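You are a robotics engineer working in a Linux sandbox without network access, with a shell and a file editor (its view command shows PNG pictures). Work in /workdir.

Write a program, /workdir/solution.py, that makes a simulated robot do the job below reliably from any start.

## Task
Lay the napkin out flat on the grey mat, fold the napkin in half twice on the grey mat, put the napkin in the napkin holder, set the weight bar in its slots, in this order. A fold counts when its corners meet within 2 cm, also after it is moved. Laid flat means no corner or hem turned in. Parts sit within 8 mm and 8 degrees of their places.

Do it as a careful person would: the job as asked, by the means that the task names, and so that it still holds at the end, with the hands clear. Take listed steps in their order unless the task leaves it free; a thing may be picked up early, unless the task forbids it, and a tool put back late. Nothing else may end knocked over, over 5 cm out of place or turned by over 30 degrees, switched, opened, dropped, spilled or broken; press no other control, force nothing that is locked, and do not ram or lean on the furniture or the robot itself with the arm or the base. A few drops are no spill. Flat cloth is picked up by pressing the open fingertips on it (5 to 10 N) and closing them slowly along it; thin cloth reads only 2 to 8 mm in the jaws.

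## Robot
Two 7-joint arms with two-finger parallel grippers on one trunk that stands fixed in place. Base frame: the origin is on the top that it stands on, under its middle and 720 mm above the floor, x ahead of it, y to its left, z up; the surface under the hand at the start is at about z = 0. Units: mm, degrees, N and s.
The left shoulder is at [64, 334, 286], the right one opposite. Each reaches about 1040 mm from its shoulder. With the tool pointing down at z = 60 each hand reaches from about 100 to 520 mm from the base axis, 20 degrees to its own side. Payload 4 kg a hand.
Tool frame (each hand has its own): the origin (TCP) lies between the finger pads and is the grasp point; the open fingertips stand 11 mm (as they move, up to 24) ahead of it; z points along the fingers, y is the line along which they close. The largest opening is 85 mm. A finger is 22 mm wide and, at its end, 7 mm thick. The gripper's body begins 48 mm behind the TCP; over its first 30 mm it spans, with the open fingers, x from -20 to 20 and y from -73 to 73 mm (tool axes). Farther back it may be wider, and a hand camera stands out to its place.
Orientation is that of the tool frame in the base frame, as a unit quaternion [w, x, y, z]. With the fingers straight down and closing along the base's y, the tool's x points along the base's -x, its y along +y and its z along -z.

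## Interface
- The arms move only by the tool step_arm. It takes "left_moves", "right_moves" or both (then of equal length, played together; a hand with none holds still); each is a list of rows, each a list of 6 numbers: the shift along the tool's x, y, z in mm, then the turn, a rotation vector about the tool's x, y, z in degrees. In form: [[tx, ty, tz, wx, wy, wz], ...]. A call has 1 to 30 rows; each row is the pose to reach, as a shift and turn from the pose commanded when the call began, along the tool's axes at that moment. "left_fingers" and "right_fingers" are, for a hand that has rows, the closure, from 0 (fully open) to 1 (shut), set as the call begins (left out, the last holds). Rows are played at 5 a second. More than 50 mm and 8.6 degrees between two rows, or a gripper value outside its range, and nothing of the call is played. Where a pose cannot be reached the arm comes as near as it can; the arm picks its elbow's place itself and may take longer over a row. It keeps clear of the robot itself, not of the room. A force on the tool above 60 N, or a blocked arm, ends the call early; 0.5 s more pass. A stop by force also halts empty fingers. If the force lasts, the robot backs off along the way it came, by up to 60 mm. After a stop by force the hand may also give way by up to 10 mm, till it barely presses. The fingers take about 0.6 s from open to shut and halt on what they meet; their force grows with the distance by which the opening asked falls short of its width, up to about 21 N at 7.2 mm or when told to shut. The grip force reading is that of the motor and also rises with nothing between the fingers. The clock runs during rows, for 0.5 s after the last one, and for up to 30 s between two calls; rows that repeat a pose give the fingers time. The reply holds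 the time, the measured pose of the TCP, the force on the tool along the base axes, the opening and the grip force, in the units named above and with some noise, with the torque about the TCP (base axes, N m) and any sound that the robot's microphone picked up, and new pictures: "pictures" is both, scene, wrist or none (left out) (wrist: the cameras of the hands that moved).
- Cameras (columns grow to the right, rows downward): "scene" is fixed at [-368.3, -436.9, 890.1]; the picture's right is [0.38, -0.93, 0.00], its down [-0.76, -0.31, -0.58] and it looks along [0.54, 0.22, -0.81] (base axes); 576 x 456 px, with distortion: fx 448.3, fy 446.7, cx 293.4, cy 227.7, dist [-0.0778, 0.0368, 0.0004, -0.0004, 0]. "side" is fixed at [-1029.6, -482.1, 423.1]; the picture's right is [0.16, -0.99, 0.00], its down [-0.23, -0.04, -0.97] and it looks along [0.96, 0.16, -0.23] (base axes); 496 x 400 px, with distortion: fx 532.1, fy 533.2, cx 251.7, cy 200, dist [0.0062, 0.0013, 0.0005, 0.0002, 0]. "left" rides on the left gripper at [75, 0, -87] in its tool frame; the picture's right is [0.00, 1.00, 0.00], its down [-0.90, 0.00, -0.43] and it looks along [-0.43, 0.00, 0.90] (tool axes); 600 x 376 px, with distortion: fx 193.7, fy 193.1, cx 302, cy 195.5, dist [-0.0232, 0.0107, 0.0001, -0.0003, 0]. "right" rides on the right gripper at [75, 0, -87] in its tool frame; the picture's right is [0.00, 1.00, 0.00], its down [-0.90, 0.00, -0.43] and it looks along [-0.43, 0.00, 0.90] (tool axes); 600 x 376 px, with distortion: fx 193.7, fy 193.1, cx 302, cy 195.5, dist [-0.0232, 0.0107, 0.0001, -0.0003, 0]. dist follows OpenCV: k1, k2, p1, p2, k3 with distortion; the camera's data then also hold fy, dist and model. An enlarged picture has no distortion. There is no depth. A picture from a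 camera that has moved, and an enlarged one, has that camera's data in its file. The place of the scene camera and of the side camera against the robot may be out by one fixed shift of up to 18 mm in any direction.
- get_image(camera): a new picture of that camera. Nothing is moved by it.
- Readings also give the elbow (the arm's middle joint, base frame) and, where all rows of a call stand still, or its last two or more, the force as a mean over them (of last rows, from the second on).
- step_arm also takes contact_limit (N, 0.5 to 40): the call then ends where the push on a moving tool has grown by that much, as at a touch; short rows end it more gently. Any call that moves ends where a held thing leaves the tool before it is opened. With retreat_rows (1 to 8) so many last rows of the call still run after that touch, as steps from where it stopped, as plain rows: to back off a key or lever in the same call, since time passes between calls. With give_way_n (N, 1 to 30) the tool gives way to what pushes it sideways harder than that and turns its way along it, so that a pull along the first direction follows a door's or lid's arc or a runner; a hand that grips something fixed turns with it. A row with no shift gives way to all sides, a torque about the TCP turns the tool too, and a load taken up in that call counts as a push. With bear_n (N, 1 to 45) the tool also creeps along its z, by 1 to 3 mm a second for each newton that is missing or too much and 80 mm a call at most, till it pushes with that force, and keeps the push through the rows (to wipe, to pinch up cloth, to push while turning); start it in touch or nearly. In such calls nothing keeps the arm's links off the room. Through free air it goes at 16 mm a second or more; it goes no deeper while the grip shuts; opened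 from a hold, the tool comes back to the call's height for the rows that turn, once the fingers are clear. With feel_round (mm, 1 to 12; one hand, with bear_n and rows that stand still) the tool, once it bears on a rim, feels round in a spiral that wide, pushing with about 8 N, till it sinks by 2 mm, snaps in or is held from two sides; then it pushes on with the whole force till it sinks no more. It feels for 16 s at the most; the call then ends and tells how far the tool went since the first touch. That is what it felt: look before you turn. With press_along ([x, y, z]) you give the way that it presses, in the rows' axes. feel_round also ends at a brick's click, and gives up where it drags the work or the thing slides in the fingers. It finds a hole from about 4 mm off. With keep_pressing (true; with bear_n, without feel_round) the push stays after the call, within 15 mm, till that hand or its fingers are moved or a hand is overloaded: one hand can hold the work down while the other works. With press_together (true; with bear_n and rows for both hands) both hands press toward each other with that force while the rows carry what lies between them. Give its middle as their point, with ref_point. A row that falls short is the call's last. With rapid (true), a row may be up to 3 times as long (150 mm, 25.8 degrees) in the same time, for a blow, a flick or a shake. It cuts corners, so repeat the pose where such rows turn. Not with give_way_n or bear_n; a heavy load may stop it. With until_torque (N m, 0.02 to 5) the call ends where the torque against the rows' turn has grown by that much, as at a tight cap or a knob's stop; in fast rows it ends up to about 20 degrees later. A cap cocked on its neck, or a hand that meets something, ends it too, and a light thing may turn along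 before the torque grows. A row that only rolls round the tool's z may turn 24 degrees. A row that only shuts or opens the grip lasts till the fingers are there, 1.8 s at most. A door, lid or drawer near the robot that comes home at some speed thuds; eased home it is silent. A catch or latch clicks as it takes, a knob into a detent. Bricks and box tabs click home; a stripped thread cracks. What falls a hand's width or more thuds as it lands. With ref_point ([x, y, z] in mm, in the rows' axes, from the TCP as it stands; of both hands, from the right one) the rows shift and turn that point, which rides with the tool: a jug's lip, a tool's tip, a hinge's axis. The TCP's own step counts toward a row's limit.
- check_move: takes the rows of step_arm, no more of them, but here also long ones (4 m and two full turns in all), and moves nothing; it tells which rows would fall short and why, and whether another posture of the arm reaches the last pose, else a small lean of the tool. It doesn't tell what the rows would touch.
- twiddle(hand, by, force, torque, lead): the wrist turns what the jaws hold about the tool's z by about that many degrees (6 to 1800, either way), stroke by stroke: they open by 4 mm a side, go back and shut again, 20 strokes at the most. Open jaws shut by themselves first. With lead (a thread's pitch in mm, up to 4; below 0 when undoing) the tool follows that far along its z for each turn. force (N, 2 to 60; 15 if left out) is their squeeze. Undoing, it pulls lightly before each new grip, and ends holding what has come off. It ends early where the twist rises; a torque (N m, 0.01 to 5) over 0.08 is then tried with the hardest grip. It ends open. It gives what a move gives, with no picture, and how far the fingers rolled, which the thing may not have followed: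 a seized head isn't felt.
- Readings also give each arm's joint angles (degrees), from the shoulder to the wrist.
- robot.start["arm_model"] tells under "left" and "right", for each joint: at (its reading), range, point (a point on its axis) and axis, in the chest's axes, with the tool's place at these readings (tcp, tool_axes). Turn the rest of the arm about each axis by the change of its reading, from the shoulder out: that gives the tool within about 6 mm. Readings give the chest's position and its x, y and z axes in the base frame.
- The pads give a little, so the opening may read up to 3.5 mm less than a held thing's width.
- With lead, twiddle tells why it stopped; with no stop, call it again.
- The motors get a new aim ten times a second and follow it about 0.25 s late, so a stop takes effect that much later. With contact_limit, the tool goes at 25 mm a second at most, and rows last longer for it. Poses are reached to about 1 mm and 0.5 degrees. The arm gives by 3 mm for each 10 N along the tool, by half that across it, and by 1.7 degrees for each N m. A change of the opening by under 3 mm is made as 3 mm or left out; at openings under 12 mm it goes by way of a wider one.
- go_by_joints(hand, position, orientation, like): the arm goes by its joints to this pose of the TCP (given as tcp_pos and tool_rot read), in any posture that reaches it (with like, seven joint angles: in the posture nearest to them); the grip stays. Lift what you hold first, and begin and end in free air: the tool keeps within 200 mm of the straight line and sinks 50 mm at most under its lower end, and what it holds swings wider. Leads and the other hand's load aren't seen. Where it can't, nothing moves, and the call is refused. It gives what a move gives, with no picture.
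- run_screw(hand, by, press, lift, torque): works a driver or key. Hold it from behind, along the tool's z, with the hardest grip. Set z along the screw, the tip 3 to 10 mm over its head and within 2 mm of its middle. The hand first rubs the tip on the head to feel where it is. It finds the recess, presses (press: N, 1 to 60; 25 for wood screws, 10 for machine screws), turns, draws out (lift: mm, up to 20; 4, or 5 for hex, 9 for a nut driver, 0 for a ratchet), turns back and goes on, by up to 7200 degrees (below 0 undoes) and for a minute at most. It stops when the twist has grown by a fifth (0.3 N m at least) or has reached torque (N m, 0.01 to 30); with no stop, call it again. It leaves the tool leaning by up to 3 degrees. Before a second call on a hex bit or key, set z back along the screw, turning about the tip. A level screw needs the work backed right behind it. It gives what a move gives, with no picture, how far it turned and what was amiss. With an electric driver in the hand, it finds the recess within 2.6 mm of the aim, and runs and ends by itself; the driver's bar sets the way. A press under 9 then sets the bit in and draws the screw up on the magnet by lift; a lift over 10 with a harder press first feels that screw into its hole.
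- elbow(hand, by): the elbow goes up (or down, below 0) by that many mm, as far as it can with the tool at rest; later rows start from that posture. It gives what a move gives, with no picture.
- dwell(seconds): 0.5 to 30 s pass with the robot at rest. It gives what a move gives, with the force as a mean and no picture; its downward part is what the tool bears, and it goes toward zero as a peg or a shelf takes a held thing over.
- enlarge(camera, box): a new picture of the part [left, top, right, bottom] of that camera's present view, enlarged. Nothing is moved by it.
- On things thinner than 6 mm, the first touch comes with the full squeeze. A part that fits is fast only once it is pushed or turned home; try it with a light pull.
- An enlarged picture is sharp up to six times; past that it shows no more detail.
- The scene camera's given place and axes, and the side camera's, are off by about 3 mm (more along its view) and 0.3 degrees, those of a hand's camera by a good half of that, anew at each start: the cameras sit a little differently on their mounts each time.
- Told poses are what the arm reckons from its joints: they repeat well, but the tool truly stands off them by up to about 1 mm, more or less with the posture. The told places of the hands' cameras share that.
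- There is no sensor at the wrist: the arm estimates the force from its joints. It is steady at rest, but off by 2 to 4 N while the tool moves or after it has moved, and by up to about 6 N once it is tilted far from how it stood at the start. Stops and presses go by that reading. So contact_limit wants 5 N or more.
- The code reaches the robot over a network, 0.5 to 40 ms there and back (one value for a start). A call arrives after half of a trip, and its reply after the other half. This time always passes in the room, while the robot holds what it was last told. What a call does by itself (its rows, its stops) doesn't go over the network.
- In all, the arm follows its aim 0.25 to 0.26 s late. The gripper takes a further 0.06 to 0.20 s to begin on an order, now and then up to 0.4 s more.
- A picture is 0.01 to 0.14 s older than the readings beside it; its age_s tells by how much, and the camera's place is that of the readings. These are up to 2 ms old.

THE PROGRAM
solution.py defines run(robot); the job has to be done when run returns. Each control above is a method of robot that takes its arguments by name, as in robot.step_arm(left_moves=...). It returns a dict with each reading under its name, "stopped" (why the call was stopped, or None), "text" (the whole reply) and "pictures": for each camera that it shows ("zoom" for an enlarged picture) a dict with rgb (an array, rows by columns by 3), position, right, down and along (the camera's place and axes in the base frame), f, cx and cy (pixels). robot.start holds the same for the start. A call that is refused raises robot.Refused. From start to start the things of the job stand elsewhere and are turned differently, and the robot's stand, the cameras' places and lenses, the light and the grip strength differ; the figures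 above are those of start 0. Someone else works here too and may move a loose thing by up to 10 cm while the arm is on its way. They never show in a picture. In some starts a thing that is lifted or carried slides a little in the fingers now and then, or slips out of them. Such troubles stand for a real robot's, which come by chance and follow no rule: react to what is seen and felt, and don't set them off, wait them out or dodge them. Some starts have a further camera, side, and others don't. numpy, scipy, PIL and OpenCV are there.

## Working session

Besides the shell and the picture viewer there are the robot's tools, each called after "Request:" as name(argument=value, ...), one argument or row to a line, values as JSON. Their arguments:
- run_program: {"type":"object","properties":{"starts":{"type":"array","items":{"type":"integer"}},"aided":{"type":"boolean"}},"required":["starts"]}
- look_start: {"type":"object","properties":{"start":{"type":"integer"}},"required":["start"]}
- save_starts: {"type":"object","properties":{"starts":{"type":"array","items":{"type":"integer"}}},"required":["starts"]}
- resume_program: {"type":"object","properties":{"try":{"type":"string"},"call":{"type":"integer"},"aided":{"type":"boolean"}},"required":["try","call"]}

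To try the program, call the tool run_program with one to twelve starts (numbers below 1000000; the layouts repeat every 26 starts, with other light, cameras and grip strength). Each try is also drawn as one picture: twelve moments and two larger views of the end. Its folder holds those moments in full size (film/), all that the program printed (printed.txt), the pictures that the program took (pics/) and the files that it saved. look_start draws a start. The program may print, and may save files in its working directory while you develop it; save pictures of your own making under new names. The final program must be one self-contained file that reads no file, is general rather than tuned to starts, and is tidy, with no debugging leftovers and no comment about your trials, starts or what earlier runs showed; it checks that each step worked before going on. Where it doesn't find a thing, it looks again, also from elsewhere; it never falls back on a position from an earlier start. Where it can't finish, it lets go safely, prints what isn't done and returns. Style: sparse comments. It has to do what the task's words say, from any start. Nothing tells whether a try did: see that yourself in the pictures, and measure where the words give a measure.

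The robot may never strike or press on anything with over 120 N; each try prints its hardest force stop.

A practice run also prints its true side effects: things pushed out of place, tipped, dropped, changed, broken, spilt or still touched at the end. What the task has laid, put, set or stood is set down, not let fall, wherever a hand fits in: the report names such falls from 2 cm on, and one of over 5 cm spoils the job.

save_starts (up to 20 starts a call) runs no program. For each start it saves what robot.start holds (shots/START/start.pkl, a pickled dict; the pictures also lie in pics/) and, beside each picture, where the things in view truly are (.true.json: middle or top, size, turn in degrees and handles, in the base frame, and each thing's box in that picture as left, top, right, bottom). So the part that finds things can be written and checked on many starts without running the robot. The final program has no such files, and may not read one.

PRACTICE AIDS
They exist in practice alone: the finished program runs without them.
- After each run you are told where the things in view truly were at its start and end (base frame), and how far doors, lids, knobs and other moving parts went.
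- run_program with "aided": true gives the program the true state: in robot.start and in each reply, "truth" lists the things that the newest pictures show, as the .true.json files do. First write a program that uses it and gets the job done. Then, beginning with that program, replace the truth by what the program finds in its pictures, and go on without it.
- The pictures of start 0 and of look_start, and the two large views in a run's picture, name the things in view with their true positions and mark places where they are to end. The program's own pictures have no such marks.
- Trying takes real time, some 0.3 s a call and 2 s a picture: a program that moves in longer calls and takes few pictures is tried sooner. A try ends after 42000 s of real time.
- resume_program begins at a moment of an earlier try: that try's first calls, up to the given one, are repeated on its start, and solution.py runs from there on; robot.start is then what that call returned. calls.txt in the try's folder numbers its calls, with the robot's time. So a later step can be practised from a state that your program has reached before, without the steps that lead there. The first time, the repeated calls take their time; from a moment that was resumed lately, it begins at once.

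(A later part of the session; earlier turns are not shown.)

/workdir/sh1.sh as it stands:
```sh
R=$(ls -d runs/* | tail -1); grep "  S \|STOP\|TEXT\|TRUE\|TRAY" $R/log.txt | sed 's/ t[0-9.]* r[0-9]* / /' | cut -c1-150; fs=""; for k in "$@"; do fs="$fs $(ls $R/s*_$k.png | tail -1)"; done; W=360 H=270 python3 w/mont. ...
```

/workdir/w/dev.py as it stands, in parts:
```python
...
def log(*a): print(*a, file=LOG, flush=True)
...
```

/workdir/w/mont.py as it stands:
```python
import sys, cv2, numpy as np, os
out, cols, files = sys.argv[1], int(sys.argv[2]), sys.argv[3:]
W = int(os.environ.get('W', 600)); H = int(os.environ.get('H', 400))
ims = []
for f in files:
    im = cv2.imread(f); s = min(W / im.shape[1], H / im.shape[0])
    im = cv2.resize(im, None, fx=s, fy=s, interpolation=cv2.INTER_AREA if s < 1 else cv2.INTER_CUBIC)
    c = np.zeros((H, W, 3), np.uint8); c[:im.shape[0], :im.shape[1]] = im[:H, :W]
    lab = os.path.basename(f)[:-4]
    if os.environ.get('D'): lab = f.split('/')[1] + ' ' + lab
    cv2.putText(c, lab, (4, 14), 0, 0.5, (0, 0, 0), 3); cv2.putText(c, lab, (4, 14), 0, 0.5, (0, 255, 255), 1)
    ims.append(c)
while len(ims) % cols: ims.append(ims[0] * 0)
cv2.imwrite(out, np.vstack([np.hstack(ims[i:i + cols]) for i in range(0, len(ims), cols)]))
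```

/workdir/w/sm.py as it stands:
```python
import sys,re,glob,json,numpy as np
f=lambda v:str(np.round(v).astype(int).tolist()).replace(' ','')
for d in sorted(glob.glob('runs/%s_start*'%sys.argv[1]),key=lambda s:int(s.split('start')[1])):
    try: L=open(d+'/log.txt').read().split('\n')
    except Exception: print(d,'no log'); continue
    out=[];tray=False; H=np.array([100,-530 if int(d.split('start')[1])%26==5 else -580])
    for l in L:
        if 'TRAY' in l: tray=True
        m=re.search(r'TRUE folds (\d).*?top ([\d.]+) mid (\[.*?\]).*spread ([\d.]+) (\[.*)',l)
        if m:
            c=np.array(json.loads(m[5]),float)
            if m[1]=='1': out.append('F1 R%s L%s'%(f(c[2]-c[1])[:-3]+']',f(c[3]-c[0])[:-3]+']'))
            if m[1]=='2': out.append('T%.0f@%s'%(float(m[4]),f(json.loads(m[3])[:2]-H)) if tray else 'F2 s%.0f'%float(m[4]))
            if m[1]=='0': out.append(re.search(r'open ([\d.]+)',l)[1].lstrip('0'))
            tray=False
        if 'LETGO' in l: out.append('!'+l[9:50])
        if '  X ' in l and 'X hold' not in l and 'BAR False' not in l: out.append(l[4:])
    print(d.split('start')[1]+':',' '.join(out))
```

```bash
cd /workdir && ls src w/final_184.py && ls runs/185_start117 | head -8 && python3 w/sm.py 185
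```

```text
w/final_184.py

src:
a_core.py
b_see.py
c_hands.py
d_job.py
calls.txt
film.png
log.txt
printed.txt
s01_survey.png
s02_survey.png
s03_survey.png
s04_corner.png
112: .52 .52 draw .76 near 1.0 .98 .98 F1 R[8,5,] L[3,3,] F2 s18 drift 0.9/1.1 T38@[-3,0] T14@[8,0] BAR True [100.0,-580.0,35.0] -90.0 0
113: .51 .51 draw .74 near 1.0 .97 .98 F1 R[6,5] L[3,3] F2 s12 drift 2.5/1.3 T23@[-7,2] T14@[-3,2] T14@[-2,3] T13@[-2,3] T12@[-2,2] T12@[-1,2] BAR True [99.0,-581.0,35.0] -90.0 0
114: .54 !the weight bar is not in the fingers .54 .54 draw .78 near 1.0 .96 .97 F1 R[6,6,] L[1,5] F2 s7 drift 5.3/3.1 T22@[-2,-1] T11@[1,-1] BAR True [101.0,-583.0,35.0] 90.0 0
115: .54 .54 draw .81 near 1.0 1.0 .99 F1 R[11,6,] L[1,7] F2 s10 drift 0.9/-3.1 T21@[-4,-2] T19@[-4,-2] T12@[-2,-2] !the weight bar is not in the fingers BAR True [101.0,-580.0,35.0] -90.0 0
116: .53 .53 draw .8 near 1.0 .98 .98 F1 R[3,3] L[11,0,] F2 s13 drift 3.2/2.4 T26@[-5,6] T15@[-2,6] T15@[-2,6] T15@[-2,6] T14@[-2,6] T15@[-2,6] T15@[-1,6] !the fingers are empty BAR True [101.0,-579.0,35.0] 90.0 0
117: .53 .53 draw .79 near 1.0 .98 .98 !the corners of the first fold do not meet .51 far .87 near 1.0 .99 .99 F1 R[2,11] L[4,9] !the right hand holds only one layer F1 R[-5,3] L[4,3] far .91 near 1.0 .99 .99 !the corners of the first fold do not meet .52 far .91 near .99 .97 .98 F1 R[-6,10] L[-20,0,] F2 s18 drift 4.0/0.2 T34@[-11,-1] T32@[1,0] T37@[6,1] BAR True [99.0,-581.0,35.0] -90.0 0
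118: .52 !the fingers are empty .52 !the fingers are empty .52 .52 draw .68 near 1.0 .98 .98 F1 R[8,5,] L[3,4] F2 s15 drift 6.6/5.5 T29@[-4,1] T16@[2,1] BAR True [100.0,-580.0,35.0] -90.0 0
119: .54 !the fingers are empty .54 .54 draw .83 near 1.0 .97 .98 F1 R[7,6,] L[0,3] F2 s11 drift 6.2/4.4 T22@[-2,6] T14@[0,6] !the fingers are empty BAR True [100.0,-580.0,35.0] -90.0 0
120: .54 .54 draw .79 near 1.0 .97 .99 F1 R[6,5,] L[1,4] !the right hand holds only one layer F1 R[10,4,] L[2,4] F2 s9 drift 3.2/0.0 T25@[-7,1] T14@[-3,0] T14@[-2,0] T13@[-2,0] T13@[-2,0] !the weight bar is not in the fingers BAR True [100.0,-581.0,35.0] 90.0 0
121: .54 .54 draw .82 near 1.0 .98 .98 F1 R[8,5,] L[1,9] F2 s14 drift 4.3/2.3 T31@[-5,-1] T16@[-2,-1] T15@[-1,-1] T14@[-1,-1] T15@[-1,-1] T15@[-1,-1] T14@[-1,-1] BAR True [100.0,-580.0,35.0] -90.0 0
122: .55 .55 draw .77 near 1.0 .98 .99 F1 R[9,7,] L[4,6] F2 s13 drift 5.2/2.2 T26@[-8,-8] T14@[-4,-9] T20@[0,-9] T29@[5,-9] BAR True [100.0,-581.0,35.0] -90.0 0
123: .53 !the fingers are empty .53 .53 draw .77 near 1.0 .98 .99 F1 R[8,5,] L[4,4] F2 s9 drift 4.9/2.5 T32@[1,-1] T15@[7,0] BAR True [100.0,-580.0,35.0] 90.0 0
```

```bash
cd /workdir && grep -n "  U \|LETGO\|TRUE\|SHEAR\|STRIPE\|  P \|ORDER\|  S " runs/185_start117/log.txt | cut -c1-175 | head -70; ls runs/185_start117 | tr '\n' ' ' | cut -c1-1500
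```

```text
6:   TRUE folds 0 open 0.53 top 47.0 mid [233.0, -118.0, 10.0] d03 189 d12 159 spread 354.8 [[52,-37,1],[171,-284,1],[328,-260,4],[222,45,1]]
22:   TRUE folds 0 open 0.53 top 47.0 mid [233.0, -118.0, 10.0] d03 189 d12 159 spread 354.8 [[52,-37,1],[171,-284,1],[328,-260,4],[222,45,1]]
33:   TRUE folds 0 open 0.79 top 16.0 mid [524.0, -37.0, 2.0] d03 269 d12 245 spread 447.2 [[330,127,1],[373,-237,1],[617,-216,1],[598,148,1]]
42:  P take_corners shake_out left -1.88 -2.00 7.8 2.2
43:  P take_corners shake_out right -1.81 -2.00 6.9 2.2
54:   TRUE folds 0 open 1.0 top 6.0 mid [335.0, -94.0, 1.0] d03 374 d12 371 spread 535.5 [[147,103,1],[144,-276,1],[515,-286,1],[521,87,1]]
55:   SHEAR 8.6 sides [379, 371, 373, 374]
62:   SHEAR -7.4 sides [375, 369, 378, 371]
67:   TRUE folds 0 open 0.98 top 5.0 mid [347.0, -85.0, 1.0] d03 371 d12 369 spread 533.2 [[163,108,1],[153,-267,1],[522,-272,1],[534,106,1]]
77:   TRUE folds 0 open 0.98 top 5.0 mid [236.0, -91.0, 1.0] d03 374 d12 374 spread 534.6 [[48,98,1],[40,-274,1],[414,-277,1],[422,100,1]]
78:   ORDER [0, 1, 2, 3]
79:   SHEAR -7.5 sides [372, 374, 377, 374]
81:   STRIPE from [395.  94.] 39.0
83:   STRIPE from [ 384. -281.] 33.1
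91:  P take_corners first_fold left 1.78 2.00 7.9 1.4
92:  P take_corners first_fold right 1.86 2.00 7.2 2.2
110:  U f0 l est-guess [-7, 22] err [10, -5] stripe 39.01638387621494
111:   LETGO the corners of the first fold do not meet
118:   TRUE folds 0 open 0.51 top 16.0 mid [324.0, -101.0, 2.0] d03 26 d12 37 spread 396.4 [[409,84,1],[411,-292,5],[431,-261,1],[393,104,1]]
126:  P pinch_side shake_out left 0.24 0.00 8.3 4.0
127:  P pinch_side shake_out right -0.08 0.00 9.1 4.0
139:   TRUE folds 0 open 0.87 top 32.0 mid [509.0, -34.0, 3.0] d03 325 d12 340 spread 497.9 [[319,154,1],[324,-221,1],[664,-205,1],[644,142,1]]
148:  P take_corners shake_out left -1.78 -2.00 6.9 2.2
149:  P take_corners shake_out right -1.87 -2.00 8.2 2.2
160:   TRUE folds 0 open 1.0 top 6.0 mid [335.0, -93.0, 1.0] d03 373 d12 370 spread 528.2 [[144,101,1],[144,-277,1],[514,-273,1],[517,97,1]]
161:   SHEAR -1.5 sides [378, 370, 370, 373]
167:   SHEAR -7.5 sides [376, 368, 374, 371]
172:   TRUE folds 0 open 0.99 top 6.0 mid [345.0, -86.0, 1.0] d03 371 d12 368 spread 531.7 [[157,106,1],[153,-270,1],[521,-267,1],[528,107,1]]
183:   TRUE folds 0 open 0.99 top 6.0 mid [234.0, -92.0, 1.0] d03 372 d12 372 spread 531.3 [[50,102,1],[35,-268,1],[407,-278,1],[422,96,1]]
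184:   ORDER [0, 1, 2, 3]
185:   SHEAR -7.0 sides [370, 372, 374, 372]
187:   STRIPE from [397.  90.] 39.2
189:   STRIPE from [ 380. -287.] 34.5
197:  P take_corners first_fold left 1.86 2.00 8.8 2.2
198:  P take_corners first_fold right 1.71 2.00 5.6 2.2
217:  U f0 l est-guess [7, 10] err [5, -4] stripe 39.15435685068427
218:  U f0 r est-guess [5, 12] err [3, -1] stripe 34.53091802172266
223:   TRUE folds 1 open 0.52 top 16.0 mid [331.0, -106.0, 2.0] d03 10 d12 11 spread 385.0 [[412,83,1],[416,-293,1],[418,-282,1],[416,92,1]]
231:  P take_short_hem second_fold left -2.75 -3.00 9.9 2.2
240:   LETGO the right hand holds only one layer
248:   TRUE folds 1 open 0.52 top 16.0 mid [326.0, -110.0, 2.0] d03 5 d12 6 spread 378.1 [[413,79,1],[410,-296,1],[405,-293,3],[417,82,1]]
255:  P pinch_side shake_out left 0.00 0.00 10.6 4.7
256:  P pinch_side shake_out right -0.08 0.00 8.5 4.3
267:   TRUE folds 0 open 0.91 top 29.0 mid [512.0, -47.0, 2.0] d03 359 d12 336 spread 512.8 [[321,141,1],[326,-233,1],[662,-227,1],[680,138,3]]
276:  P take_corners shake_out left -1.64 -2.00 8.6 2.2
277:  P take_corners shake_out right -2.12 -2.00 8.9 2.2
288:   TRUE folds 0 open 1.0 top 7.0 mid [337.0, -98.0, 1.0] d03 372 d12 375 spread 529.8 [[150,98,1],[141,-277,1],[516,-285,1],[522,90,1]]
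289:   SHEAR 0.5 sides [375, 375, 375, 372]
295:   SHEAR -4.9 sides [376, 370, 376, 370]
300:   TRUE folds 0 open 0.99 top 6.0 mid [346.0, -89.0, 1.0] d03 370 d12 370 spread 531.1 [[161,106,1],[151,-270,1],[521,-275,1],[531,101,1]]
311:   TRUE folds 0 open 0.99 top 7.0 mid [234.0, -93.0, 1.0] d03 372 d12 374 spread 532.5 [[48,100,1],[37,-273,1],[411,-279,1],[420,97,1]]
312:   ORDER [0, 1, 2, 3]
313:   SHEAR -5.5 sides [373, 374, 376, 372]
315:   STRIPE from [395.  91.] 39.2
317:   STRIPE from [ 383. -287.] 34.5
324:  P take_corners first_fold left 1.71 2.00 7.5 2.2
325:  P take_corners first_fold right 1.62 2.00 6.8 2.2
343:  U f0 l est-guess [-3, 8] err [20, 10] stripe 39.16997489953167
344:  U f0 r est-guess [-1, 8] err [2, -2] stripe 34.49186269856087
345:   LETGO the corners of the first fold do not meet
352:   TRUE folds 0 open 0.52 top 17.0 mid [329.0, -109.0, 2.0] d03 23 d12 10 spread 376.0 [[417,79,1],[413,-297,3],[409,-288,3],[395,73,2]]
360:  P pinch_side shake_out left 0.08 0.00 9.0 6.5
361:  P pinch_side shake_out right -0.16 0.00 8.3 3.2
374:   TRUE folds 0 open 0.91 top 29.0 mid [508.0, -42.0, 2.0] d03 343 d12 347 spread 505.6 [[317,147,1],[323,-229,1],[670,-215,1],[660,139,1]]
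383:  P take_corners shake_out left -2.03 -2.00 7.3 2.2
384:  P take_corners shake_out right -2.03 -2.00 9.1 2.2
395:   TRUE folds 0 open 0.99 top 9.0 mid [331.0, -94.0, 1.0] d03 369 d12 370 spread 528.3 [[143,101,1],[140,-275,1],[510,-279,1],[512,89,1]]
396:   SHEAR 5.5 sides [376, 370, 368, 369]
402:   SHEAR -5.4 sides [373, 370, 370, 366]
407:   TRUE folds 0 open 0.97 top 7.0 mid [343.0, -85.0, 1.0] d03 366 d12 370 spread 526.9 [[160,108,1],[148,-265,1],[518,-268,1],[526,102,1]]
calls.txt film.png log.txt printed.txt s01_survey.png s02_survey.png s03_survey.png s04_corner.png s05_corner.png s06_survey.png s07_survey.png s08_survey.png s09_corner.png s10_corner.png s11_corner.png s12_corner.png s13_corner.png s14_corner.png s15_up.png s16_letgo.png s17_survey.png s18_survey.png s19_corner.png s20_corner.png s21_survey.png s22_survey.png s23_survey.png s24_corner.png s25_corner.png s26_corner.png s27_corner.png s28_corner.png s29_corner.png s30_up.png s31_up.png s32_survey.png s33_letgo.png s34_survey.png s35_survey.png s36_corner.png s37_corner.png s38_survey.png s39_survey.png s40_survey.png s41_corner.png s42_corner.png s43_corner.png s44_corner.png s45_corner.png s46_corner.png s47_up.png s48_up.png s49_letgo.png s50_survey.png s51_survey.png s52_corner.png s53_corner.png s54_survey.png s55_survey.png s56_survey.png s57_corner.png s58_corner.png s59_corner.png s60_corner.png s61_corner.png s62_corner.png s63_up.png s64_up.png s65_survey.png s66_aroundl.png s67_oc.png s68_heldl.png s69_oc.png s70_survey.png s71_drift.png s72_tray.png s73_up.png s74_tray.png s75_up.png s76_tray.png s77_up.png solution.py 
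```

```bash
cd /workdir && for s in 114 118 119 123; do echo == $s; grep -B4 "LETGO" runs/185_start$s/log.txt | sed 's/ l\[[^r]*r\[/ r[/; s/ | .*STOP/ STOP/; s/ | .*//' | cut -c1-170 | head -11; done
```

```text
== 114
   LOCATE BAR z10 score 0.54 [ 296.4 -678.8] 79.25
take_bar:1       t18.4 r23 r[293,-679,46] F[-2,1,-1] w49.6
take_bar:4       t20.1 r24 r[293,-678,16] F[-2,0,-2] w49.6
take_bar:1       t21.2 r25 r[292,-677,16] F[-2,0,-2] w0.0
   LETGO the weight bar is not in the fingers
== 118
take_bar:4       t21.9 r28 r[277,-569,15] F[-1,-2,1] w50.3
take_bar:1       t23.6 r31 r[277,-569,15] F[0,-2,1] w24.8
carry_bar:30     t24.8 r32 r[317,-569,34] F[0,-2,0] w0.0 STOP  4 (right hand): the held thing left the tool; the commanded pose is now the measured one
carry_bar:1      t25.6 r33 r[317,-569,34] F[-1,-2,-1] w0.0
   LETGO the fingers are empty
--
take_bar:4       t42.7 r53 r[277,-569,16] F[1,-2,2] w50.3
take_bar:1       t44.3 r55 r[277,-570,16] F[0,-2,1] w24.8
carry_bar:30     t45.9 r57 r[354,-571,33] F[-1,-2,0] w0.0 STOP  7 (right hand): the held thing left the tool; the commanded pose is now the measured one
carry_bar:1      t46.7 r58 r[354,-571,33] F[0,-2,0] w0.0
   LETGO the fingers are empty
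== 119
take_bar:4       t18.9 r29 r[291,-617,16] F[1,2,0] w49.5
take_bar:1       t20.5 r32 r[291,-617,16] F[1,3,0] w25.0
carry_bar:28     t22.6 r33 r[384,-594,34] F[-2,-2,0] w0.0 STOP  7 (right hand): the held thing left the tool; the commanded pose is now the measured one
carry_bar:1      t23.3 r35 r[384,-594,34] F[-2,-2,0] w0.0
   LETGO the fingers are empty
--
take_bar:1       t345.4 r1110 r[296,-606,16] F[0,1,1] w25.0
   LOCATE BAR z10 score 0.90 [ 299.4 -605.8] 90.25
carry_bar:10     t346.8 r1112 r[235,-579,60] F[0,-1,1] w0.0 STOP  5 (right hand): the held thing left the tool; the commanded pose is now the measured one
carry_bar:1      t347.5 r1113 r[234,-579,60] F[-2,-2,1] w0.0
   LETGO the fingers are empty
== 123
take_bar:4       t21.7 r25 r[276,-460,16] F[-2,1,0] w50.3
take_bar:1       t23.3 r27 r[276,-460,16] F[-2,1,0] w24.8
carry_bar:30     t24.7 r29 r[324,-488,33] F[-2,1,0] w0.0 STOP  5 (right hand): the held thing left the tool; the commanded pose is now the measured one
carry_bar:1      t25.4 r29 r[324,-488,33] F[-2,1,0] w0.0
   LETGO the fingers are empty
```

```bash
cd /workdir && D=1 W=260 H=260 python3 w/mont.py w/m0.png 5 runs/185_start117/{s15_up,s17_survey,s30_up,s47_up,s50_survey,s63_up,s65_survey,s70_survey,s72_tray,s76_tray}.png; sed -n '91,109p;324,342p' runs/185_start117/log.txt | cut -c1-200
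```

```text
  P take_corners first_fold left 1.78 2.00 7.9 1.4
  P take_corners first_fold right 1.86 2.00 7.2 2.2
take_corner:3    t143.0 r378 l[401,88,36] F[2,-1,-3] w1.4 r[390,-271,38] F[0,1,1] w2.2 | [[66,105,1],[57,-272,1],[391,-269,38],[405,92,22]] 0.92 50.0
first_fold:11    t145.8 r395 l[430,72,372] F[-1,-2,-1] w1.4 r[430,-288,372] F[0,1,0] w2.2 | [[455,80,28],[450,-292,28],[431,-285,372],[438,77,359]] 0.09 385.0
first_fold:15    t149.3 r417 l[166,74,140] F[2,-2,0] w1.4 r[165,-288,139] F[2,1,2] w2.2 | [[407,83,4],[411,-293,5],[165,-285,138],[173,75,125]] 0.66 151.0
first_fold:6     t151.1 r428 l[285,74,109] F[-1,0,-2] w1.4 r[286,-286,111] F[2,0,1] w2.2 | [[407,83,4],[411,-293,5],[288,-284,111],[293,75,95]] 0.52 124.0
   CORNER [404.  81.] ([410.5, 78.1], 180, -90)
   CORNER [ 404. -295.] ([414.4, -294.6], 94, 180)
first_fold:4     t152.5 r438 l[333,78,62] F[2,-3,-2] w1.4 r[337,-283,62] F[2,2,1] w2.2 | [[407,83,4],[411,-293,5],[338,-281,61],[340,80,47]] 0.51 74.0
   CORNER [411.  78.] ([410.0, 77.6], -180, -90)
   CORNER [ 414. -295.] ([411.2, -295.1], 87, 180)
first_fold:3     t153.7 r448 l[369,78,39] F[2,-2,-1] w1.4 r[383,-283,39] F[1,2,2] w2.2 | [[408,83,4],[411,-293,5],[384,-281,39],[376,79,24]] 0.47 52.0
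first_fold:1     t154.8 r453 l[369,78,39] F[2,-1,-2] w50.4 r[383,-283,39] F[1,0,3] w50.4 | [[409,84,1],[412,-292,5],[431,-261,1],[391,101,6]] 0.51 16.0
first_fold:1     t155.5 r454 l[388,76,50] F[-1,0,-3] w50.4 r[389,-281,50] F[2,-3,1] w50.4 | [[409,84,1],[412,-292,5],[431,-261,1],[391,101,6]] 0.51 16.0
first_fold:1     t156.9 r455 l[388,75,50] F[-1,0,-3] w0.0 r[389,-281,51] F[2,-2,1] w0.0 | [[409,84,1],[412,-292,5],[431,-261,1],[391,101,6]] 0.51 16.0
press:2          t157.8 r460 l[388,75,4] F[0,3,-3] w0.0 r[389,-280,3] F[2,0,1] w0.0 | [[409,84,1],[412,-292,5],[431,-261,1],[392,104,1]] 0.51 16.0
press:2          t158.8 r467 l[388,75,2] F[-1,2,10] w0.0 r[389,-281,1] F[1,0,6] w0.0 | [[409,83,0],[412,-292,1],[432,-261,1],[392,104,4]] 0.51 16.0
rise:2           t159.7 r474 l[389,75,70] F[2,-1,-3] w0.0 r[389,-281,74] F[1,-2,0] w0.0 | [[409,84,1],[411,-292,5],[431,-261,1],[393,104,1]] 0.51 16.0
hover:2          t160.8 r476 l[395,82,110] F[0,-1,-2] w85.3 r[395,-230,110] F[1,0,-2] w85.3 | [[409,84,1],[411,-292,5],[431,-261,1],[393,104,1]] 0.51 16.0
  P take_corners first_fold left 1.71 2.00 7.5 2.2
  P take_corners first_fold right 1.62 2.00 6.8 2.2
take_corner:3    t461.4 r1477 l[400,88,36] F[2,-1,-3] w2.2 r[389,-272,38] F[3,1,2] w2.2 | [[65,103,1],[56,-273,1],[391,-276,38],[400,95,35]] 0.92 51.0
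first_fold:11    t464.3 r1490 l[431,75,373] F[2,0,-1] w2.2 r[431,-287,372] F[0,0,0] w2.2 | [[455,83,29],[462,-293,31],[431,-290,372],[431,82,372]] 0.11 386.0
first_fold:15    t467.9 r1509 l[164,73,140] F[3,0,-2] w2.2 r[164,-288,140] F[2,1,0] w2.2 | [[414,80,11],[410,-296,9],[165,-291,140],[164,79,138]] 0.68 152.0
first_fold:6     t469.7 r1519 l[286,72,111] F[1,0,-1] w2.2 r[285,-288,110] F[2,0,2] w2.2 | [[414,80,11],[410,-296,9],[286,-291,110],[286,79,109]] 0.5 124.0
   CORNER [404.  81.] ([421.3, 75.5], -180, -95)
   CORNER [ 404. -295.] ([415.0, -296.7], 90, -175)
first_fold:4     t471.1 r1528 l[343,77,61] F[1,-1,-2] w2.2 r[337,-284,62] F[1,1,2] w2.2 | [[414,80,11],[410,-296,9],[338,-288,62],[344,84,60]] 0.5 76.0
   CORNER [421.  75.] ([418.4, 75.0], 180, -94)
   CORNER [ 415. -297.] ([411.6, -298.1], 86, -178)
first_fold:3     t472.3 r1535 l[378,75,39] F[2,0,-4] w2.2 r[384,-286,39] F[1,1,0] w2.2 | [[414,80,11],[410,-296,9],[385,-290,39],[378,82,38]] 0.48 53.0
first_fold:1     t473.6 r1541 l[377,75,39] F[3,1,-4] w50.4 r[384,-286,39] F[1,0,0] w50.4 | [[417,80,2],[413,-297,1],[411,-288,2],[402,80,2]] 0.51 17.0
first_fold:1     t474.4 r1542 l[397,73,51] F[2,0,-4] w50.4 r[389,-285,51] F[3,-1,0] w50.4 | [[417,80,2],[413,-297,1],[411,-288,2],[402,80,2]] 0.51 17.0
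first_fold:1     t475.9 r1543 l[397,73,51] F[2,1,-3] w0.0 r[389,-285,51] F[3,-1,0] w0.0 | [[417,80,2],[413,-297,1],[411,-288,2],[402,80,2]] 0.51 17.0
press:2          t476.8 r1546 l[396,73,4] F[2,1,-3] w0.0 r[390,-283,4] F[2,0,0] w0.0 | [[417,79,1],[413,-296,2],[414,-287,3],[395,74,1]] 0.51 16.0
press:2          t477.8 r1551 l[397,72,2] F[0,2,9] w0.0 r[390,-284,1] F[2,0,5] w0.0 | [[417,79,0],[413,-297,1],[415,-287,1],[395,74,1]] 0.51 16.0
rise:2           t478.7 r1555 l[396,72,70] F[2,-1,-4] w0.0 r[390,-283,73] F[0,-2,1] w0.0 | [[417,79,1],[413,-297,3],[409,-288,3],[395,73,2]] 0.52 17.0
hover:2          t479.8 r1557 l[403,81,110] F[2,-1,-4] w85.3 r[397,-233,110] F[1,-1,1] w85.3 | [[417,79,1],[413,-297,3],[409,-288,3],[395,73,2]] 0.52 17.0
```

View /workdir/w/m0.png

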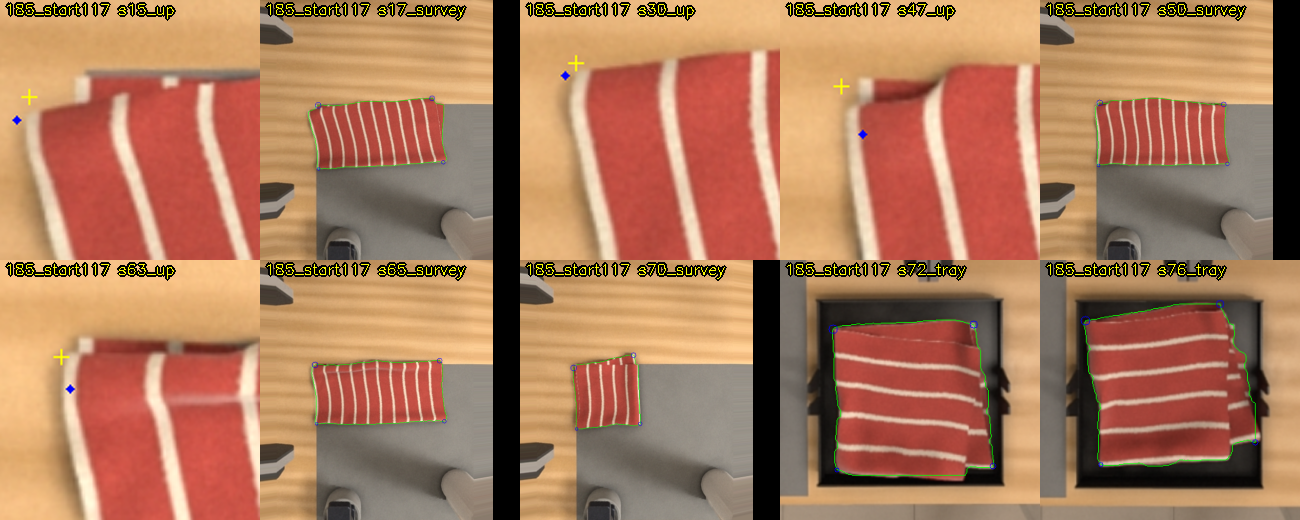

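```bash
cd /workdir && sed -n '222p;232,247p' runs/185_start117/log.txt | cut -c1-180; grep -B8 -A8 "LETGO the right hand" runs/185_start120/log.txt | grep "take_short\|SEEN" | cut -c1-180; grep -h -B1 "TRUE folds 1" runs/18[15]_start*/log.txt runs/16[78]_start*/log.txt | grep SEEN | sed 's/.*area \([0-9.]*\).*len \(\[[^]]*\]\) sides \(\[[^]]*\]\).*/\1 \3/; s/\.0//g; s/, /,/g' | awk '{split($2,a,/[][,]/); printf "%s/%s ", a[3], a[5]}'
```

```text
   SEEN area 0.500 no dep -5.2 corners [[234, 72], [250, -308], [425, -292], [419, 76]] len [380.0, 176.0, 368.0, 185.0] sides [385.0, 179.0, 389.0, 187.0] square [[231, 72], [248,
take_short_:5    t324.7 r1043 l[257,-261,43] F[0,1,-4] w2.2 r[324,-359,60] F[2,-2,0] w64.1 | [[413,79,1],[411,-296,1],[405,-294,2],[417,82,1]] 0.5 67.0
take_short_:3    t325.9 r1051 l[257,-261,43] F[0,1,-4] w2.2 r[285,-311,32] F[2,-1,0] w63.7 | [[413,79,1],[411,-296,1],[405,-294,2],[417,82,1]] 0.5 66.0
take_short_:4    t327.2 r1061 l[257,-261,43] F[0,1,-4] w2.2 r[283,-266,32] F[3,-2,-1] w64.1 | [[413,79,1],[411,-296,1],[405,-294,2],[417,82,1]] 0.5 66.0
take_short_:2    t328.3 r1071 l[254,-263,28] F[2,1,-2] w2.2 r[313,-265,25] F[1,-3,0] w43.9 | [[413,79,1],[410,-296,1],[405,-293,3],[417,82,1]] 0.5 47.0
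take_short_:2    t329.2 r1079 l[250,-263,13] F[2,0,-3] w2.2 r[310,-272,17] F[1,-2,-1] w24.1 | [[413,79,1],[409,-296,1],[405,-293,3],[417,82,1]] 0.5 30.0
take_short_:1    t330.5 r1091 l[249,-263,12] F[2,0,-2] w2.2 r[311,-280,9] F[1,-1,-1] w1.4 | [[413,79,1],[409,-296,1],[405,-293,3],[417,82,1]] 0.51 30.0
take_short_:1    t331.6 r1099 l[249,-263,12] F[2,0,-2] w40.0 r[311,-280,9] F[1,-1,-1] w1.4 | [[413,79,1],[409,-296,1],[405,-293,3],[417,82,1]] 0.51 19.0
take_short_:7    t333.6 r1107 l[249,-263,12] F[2,0,-2] w40.0 r[314,-335,14] F[1,-1,-2] w13.7 | [[413,79,1],[410,-296,1],[405,-293,3],[417,82,1]] 0.52 16.0
   LETGO the right hand holds only one layer
clear_hands:3    t335.3 r1109 l[249,-263,130] F[2,1,0] w85.3 r[313,-335,130] F[1,-1,-2] w85.3 | [[413,79,1],[410,-296,1],[405,-293,3],[417,82,1]] 0.52 16.0
clear_hands:5    t336.8 r1110 l[249,-263,130] F[2,1,0] w85.3 r[363,-535,190] F[2,-2,-2] w85.3 | [[413,79,1],[410,-296,1],[405,-293,3],[417,82,1]] 0.52 16.0
swing right [-31.2, 15.7, -4.1, 94.3, 1.1, 70.2, -62.8] 342.5
clear_hands:1    t343.2 r1115 l[249,-263,130] F[2,1,0] w85.3 r[420,-520,250] F[2,0,0] w85.3 | [[413,79,1],[410,-296,1],[405,-293,3],[417,82,1]] 0.52 16.0
swing right [-31.2, 15.7, -4.1, 94.3, 1.1, 70.2, -62.8] 344.0
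swing left [37.0, 14.6, -4.2, 70.1, -7.9, 87.3, 48.7] 346.5
   SEEN area 0.502 no dep -4.6 corners [[232, 67], [239, -306], [413, -296], [418, 74]] len [374.0, 174.0, 371.0, 186.0] sides [380.0, 171.0, 388.0, 186.0] square [[232, 70], [241,
take_short_:1    t191.0 r638 l[243,-242,73] F[1,0,1] w2.1 r[293,-238,59] F[0,-1,1] w1.8 | [[409,72,1],[358,-297,1],[390,-278,36],[411,75,1]] 0.46 92.0
take_short_:8    t193.2 r662 l[231,-272,17] F[-2,3,0] w2.4 r[294,-274,14] F[4,2,2] w1.8 | [[409,72,1],[384,-304,8],[393,-300,24],[411,75,1]] 0.49 36.0
take_short_:1    t194.5 r675 l[230,-271,18] F[-3,5,1] w2.1 r[295,-269,13] F[5,0,-1] w14.0 | [[409,72,1],[386,-304,2],[393,-302,1],[411,75,1]] 0.5 36.0
take_short_:8    t196.7 r694 l[234,-272,19] F[2,0,4] w2.1 r[379,-266,13] F[-3,0,-1] w13.6 | [[409,72,1],[386,-303,5],[402,-291,19],[411,75,1]] 0.5 37.0
take_short_:1    t197.9 r708 l[234,-272,19] F[3,0,4] w2.1 r[382,-273,9] F[-2,1,-2] w1.8 | [[409,72,1],[388,-304,5],[406,-290,24],[411,75,1]] 0.5 37.0
183/186 184/186 181/186 184/187 184/183 181/186 177/183 183/187 182/187 187/185 181/186 182/182 182/185 184/184 181/184 181/187 184/187 182/184 180/183 179/187 171/186 177/173 182/187 184/185 180/185 179/186 183/185 183/180 181/185 183/184 181/186 178/183 183/184 186/188 181/182 183/184 181/184 182/184 181/183 181/183 182/186 182/182 182/181 182/186 185/186 182/190 184/189 181/182 182/188 181/182 184/189 184/188 185/186 
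```

```bash
cd /workdir && cat > w/rl.py <<'EOF'
import glob,re,json,sys,numpy as np
f=lambda v:','.join(str(int(round(x))) for x in v)
out=[]
for d in sorted(sum((glob.glob('runs/%s_start*'%r) for r in sys.argv[1:]),[])):
    try: L=open(d+'/log.txt').read().split('\n')
    except: continue
    g=lambda l:np.array(json.loads(re.search(r'\| (\[\[.*\]\])',l)[1]),float)
    for i,l in enumerate(L):
        if l.startswith('first_fold:1 ') and not L[i-1].startswith('first_fold:1 '):
            a,b=g(L[i-1]),g(l); e=g([x for x in L[i:i+12] if x.startswith('hover')][0])
            out.append('%s z%d/%d R%s L%s>R%s L%s'%(d[5:].replace('_start','.'),a[2][2],a[3][2],f((b-a)[2,:2]),f((b-a)[3,:2]),f((e[2]-e[1])[:2]),f((e[3]-e[0])[:2])))
print(' | '.join(out))
EOF
python3 w/rl.py 162 167 168 181 185
```

```text
162.52 z38/39 R32,1 L49,0>R5,4 L7,0 | 162.53 z38/39 R34,-1 L43,4>R7,6 L4,5 | 162.54 z39/38 R44,0 L31,1>R44,-8 L-13,2 | 162.55 z38/39 R39,3 L37,2>R14,9 L4,7 | 162.56 z40/39 R35,0 L40,6>R5,7 L0,6 | 162.57 z38/39 R34,1 L46,2>R8,6 L4,5 | 162.58 z38/39 R33,0 L38,1>R8,5 L7,4 | 162.59 z38/38 R36,1 L40,0>R10,6 L5,2 | 162.60 z39/39 R34,-1 L48,-2>R6,3 L9,1 | 162.61 z39/38 R36,1 L40,2>R9,5 L6,6 | 162.62 z40/39 R37,2 L43,3>R10,7 L4,6 | 162.63 z38/38 R35,-2 L47,-1>R8,5 L8,0 | 167.64 z39/39 R36,0 L35,2>R8,6 L1,4 | 167.65 z39/38 R36,-1 L49,-3>R10,7 L8,3 | 167.66 z38/39 R34,-1 L43,0>R7,4 L5,6 | 167.67 z38/39 R34,0 L45,2>R12,5 L7,1 | 167.68 z39/39 R34,-2 L47,-3>R7,5 L8,2 | 167.69 z39/38 R33,1 L41,4>R6,5 L0,5 | 167.70 z38/39 R35,-1 L38,1>R7,5 L1,3 | 167.71 z38/38 R32,-2 L48,-1>R6,3 L8,1 | 167.72 z39/38 R36,4 L38,4>R9,9 L-1,6 | 167.73 z38/39 R36,2 L45,2>R9,6 L5,7 | 167.74 z39/39 R35,2 L38,3>R9,7 L1,6 | 167.75 z38/39 R32,-1 L39,2>R9,8 L4,5 | 168.76 z38/39 R36,0 L47,3>R10,5 L8,4 | 168.77 z39/38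 R35,0 L42,2>R9,6 L5,4 | 168.78 z39/39 R36,1 L41,1>R7,7 L2,4 | 168.79 z39/38 R39,7 L36,6>R14,12 L-3,10 | 168.80 z38/39 R34,-1 L47,1>R8,5 L6,5 | 168.81 z38/38 R38,6 L39,7>R10,11 L-2,9 | 168.82 z39/38 R30,-2 L52,-3>R6,2 L10,0 | 168.83 z38/38 R36,1 L43,4>R10,9 L1,6 | 168.84 z39/38 R35,-1 L44,0>R7,7 L6,4 | 168.85 z39/39 R39,3 L37,5>R12,8 L2,5 | 168.86 z39/38 R34,0 L45,2>R11,5 L5,5 | 168.87 z39/39 R34,-1 L42,1>R6,5 L1,5 | 181.83 z39/38 R36,1 L40,1>R10,6 L4,6 | 181.88 z39/38 R36,1 L45,0>R7,6 L6,4 | 181.89 z38/39 R33,1 L43,4>R7,8 L3,4 | 181.90 z39/38 R41,5 L34,6>R12,13 L-5,9 | 181.90 z39/40 R23,0 L29,1>R6,5 L-5,-9 | 181.91 z39/39 R34,0 L38,2>R10,6 L6,2 | 181.91 z40/44 R24,-2 L5,2>R-9,-7 L-47,-16 | 181.92 z39/39 R37,0 L39,2>R7,6 L1,3 | 181.93 z39/39 R36,-1 L48,1>R8,3 L8,2 | 181.94 z39/38 R41,10 L37,8>R12,14 L-4,11 | 181.94 z39/38 R28,3 L23,1>R11,2 L-22,-5 | 181.95 z38/39 R38,1 L45,2>R9,6 L5,4 | 181.96 z39/38 R35,0 L50,0>R7,3 L10,1 | 181.97 z38/39 R36,0 L45,2>R9,4 L6,6 | 181.98 z40/38 R37,-2 L40,-1>R6,2 L2,5 | 185.112 z37/36 R36,-1 L38,-1>R8,5 L3,3 | 185.113 z39/39 R34,0 L44,3>R6,5 L3,3 | 185.114 z38/39 R34,-1 L38,5>R6,6 L1,5 | 185.115 z39/39 R39,3 L36,5>R11,6 L1,7 | 185.116 z38/38 R32,-3 L48,-2>R3,3 L11,0 | 185.117 z39/24 R47,20 L15,22>R20,31 L-16,20 | 185.117 z39/40 R29,11 L32,2>R2,11 L4,9 | 185.117 z39/38 R26,2 L24,-2>R-4,9 L-22,-6 | 185.117 z39/41 R22,6 L23,-8>R-6,10 L-20,0 | 185.118 z39/39 R35,-2 L34,2>R8,5 L3,4 | 185.119 z38/38 R35,1 L40,3>R7,6 L0,3 | 185.120 z38/39 R35,-1 L44,3>R6,5 L1,4 | 185.121 z38/38 R36,0 L42,2>R8,5 L1,9 | 185.122 z39/38 R37,1 L43,3>R9,7 L4,6 | 185.123 z39/38 R35,0 L43,3>R8,5 L4,4
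```

```bash
cd /workdir && python3 w/sm.py 181 | grep "^9[17]" | cut -c1-1100; ls runs/181_start97/*survey.png | wc -l; D=1 W=160 H=180 python3 w/mont.py w/m0.png 10 $(ls runs/181_start97/*survey.png | sort -V | sed -n 7,36p)
```

```text
91: .53 .53 draw .79 near 1.0 .98 .98 F1 R[10,6,] L[6,2,] F2 s289 far .46 near .61 far .6 near .74 far .76 near .7 far .8 near .89 far .94 near .93 far .85 near .91 far .86 near .97 .98 .98 far .94 near .99 .97 .97 far .92 near .97 .95 .96 F1 R[-9,-7] L[-47,-16] F2 s50 drift -1.1/-4.8 T46@[-9,-3] BAR True [99.0,-580.0,35.0] -90.0 0
97: .53 .53 draw .76 near 1.0 .98 .98 F1 R[9,4,] L[6,6,] F2 s15 far .28 near .36 far .5 near .52 draw .46 far .49 near .47 far !the fingers are empty .28 far weak l .64 near .86 far .92 near .94 far .94 near .9 far .94 near .89 far .92 near .84 far .86 near .9 far .89 near .87 far .9 near .88 far .89 near .86 far .89 near .84 far .89 near .89 far .88 near .89 far .87 near .9 far .89 near .87 far .89 near .86 far .88 near .83 far .89 near .84 far .89 near .84 far .89 near .35 far weak r !an arm could not reach its place .36 draw !an arm could not reach its place .36 near .73 far .87 near .86 far .87 near .89 far .88 near weak r !the fingers are empty .27 far .45 near .46 draw .48 far .42 near !the fingers are empty .29 far .43 near .35 draw .39 far
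71
```

View /workdir/w/m0.png

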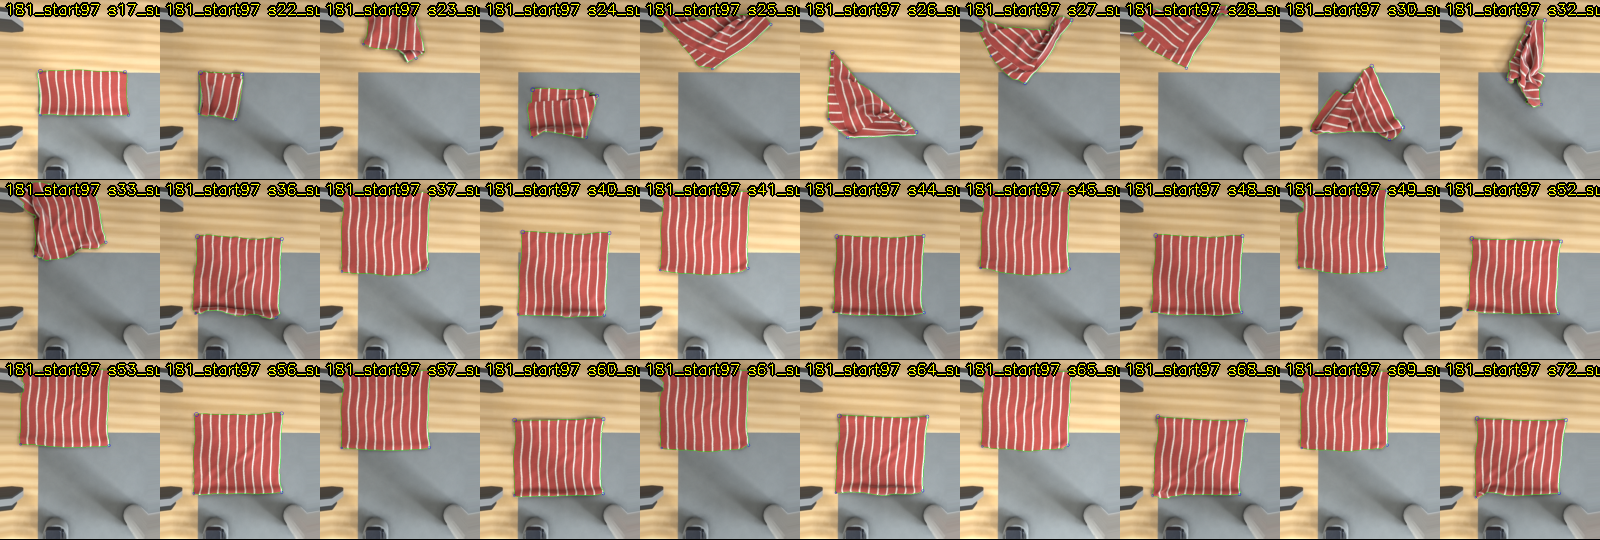

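```bash
cd /workdir && cat w/e12.py; sed -n '/def first_fold/,/def upper_corner/p' src/d_job.py | tail -22
```

```text
# mess generator, then count the steps till flat
def run(robot):
    job = Job(robot); kind = variant() % 4; h = job.hands; job.parked = True
    log('  X KIND', kind)
    armed = [True]
    def carry(routes, **o):
        f = sys._getframe(1).f_code.co_name
        z = list(routes.values())[0][-1][0][2]
        if armed[0] and ((kind == 0 and f == 'shake_out' and z < 60 and h.tip('left')[2] > 300) or (kind == 1 and f == 'first_fold' and z > 100 and z < 150)):
            armed[0] = False; hand = HANDS[int(h.tip('left')[0] + h.now['time'] * 10) % 2]
            h.stay([hand], 1, opening=30); h.stay([hand], 1, opening=0); log('  X MESS')
            raise Failed('dropped')
        return Hands.carry(h, routes, **o)
    h.carry = carry
    for n in range(26):
        try:
            if armed[0] and kind >= 2 and job.folds == kind - 1:
                armed[0] = False; job.folds = 0; log('  X MESS')
            if not armed[0]:
                c = job.survey()
                if c.flat(): log('  X FLAT'); return
                job.lay_flat()
            else: job.next_step()
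        except (Failed, robot.Refused) as e:
            try: job.let_go()
            except (Failed, robot.Refused) as e2: log('  X letgo failed', e2)
        if not armed[0]:
            armed.append(0)
            if len(armed) > 8: return
        hem = np.array([self.mat[0] + MAT.half[0] - 12, -107])
        corners = {hand: hem + side * half for hand, side in edge.sides.items()}
        hands.carry(edge.route(corners, (-8, 170, 0), (-8, 300, 0), (27, 372, 0)), pace=35)
        hands.carry(edge.route(corners, (2, 337, 0), (-58, 312, 0), (-148, 232, 12), (-238, 140, 24)), pace=28)
        hands.carry(edge.route(corners, (-178, 150, 12), (-118, 110, 0)), pace=28, pictures='wrist')
        for station, options in (((-78, 62, 0), {'pictures': 'wrist'}), (({'left': -41, 'right': -28}, 39, 0), {})):
            for hand in HANDS:
                with suppress(Failed):
                    corners[hand] = hands.corner(hand, corners[hand], edge.out + edge.sides[hand], 5.0)[0]
            middle = (corners['left'][1] + corners['right'][1]) / 2 + STAGGER
            aims = {hand: np.array([p[0], middle]) + half * edge.sides[hand] for hand, p in corners.items()}
            hands.carry(edge.route(aims, station), pace=22, **options)
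        hands.stay(HANDS, 1, opening=50)
        hands.move({hand: [(at(p, 50), R)] for hand, (p, R) in edge.goals(aims, -22, 10).items()})
        hands.stay(HANDS, 1, opening=0)
        hands.press(edge.goals(aims, -22, 10), 0, 6.0, 2.0)
        hands.rise(HANDS)
        hands.hover(edge.goals(corners, -15, {'left': -5, 'right': 65}), OPENING, 110)
        self.check_first_fold(edge, corners)
        self.folds = 1

    def upper_corner(self, plan, corner, along, across, side):
```

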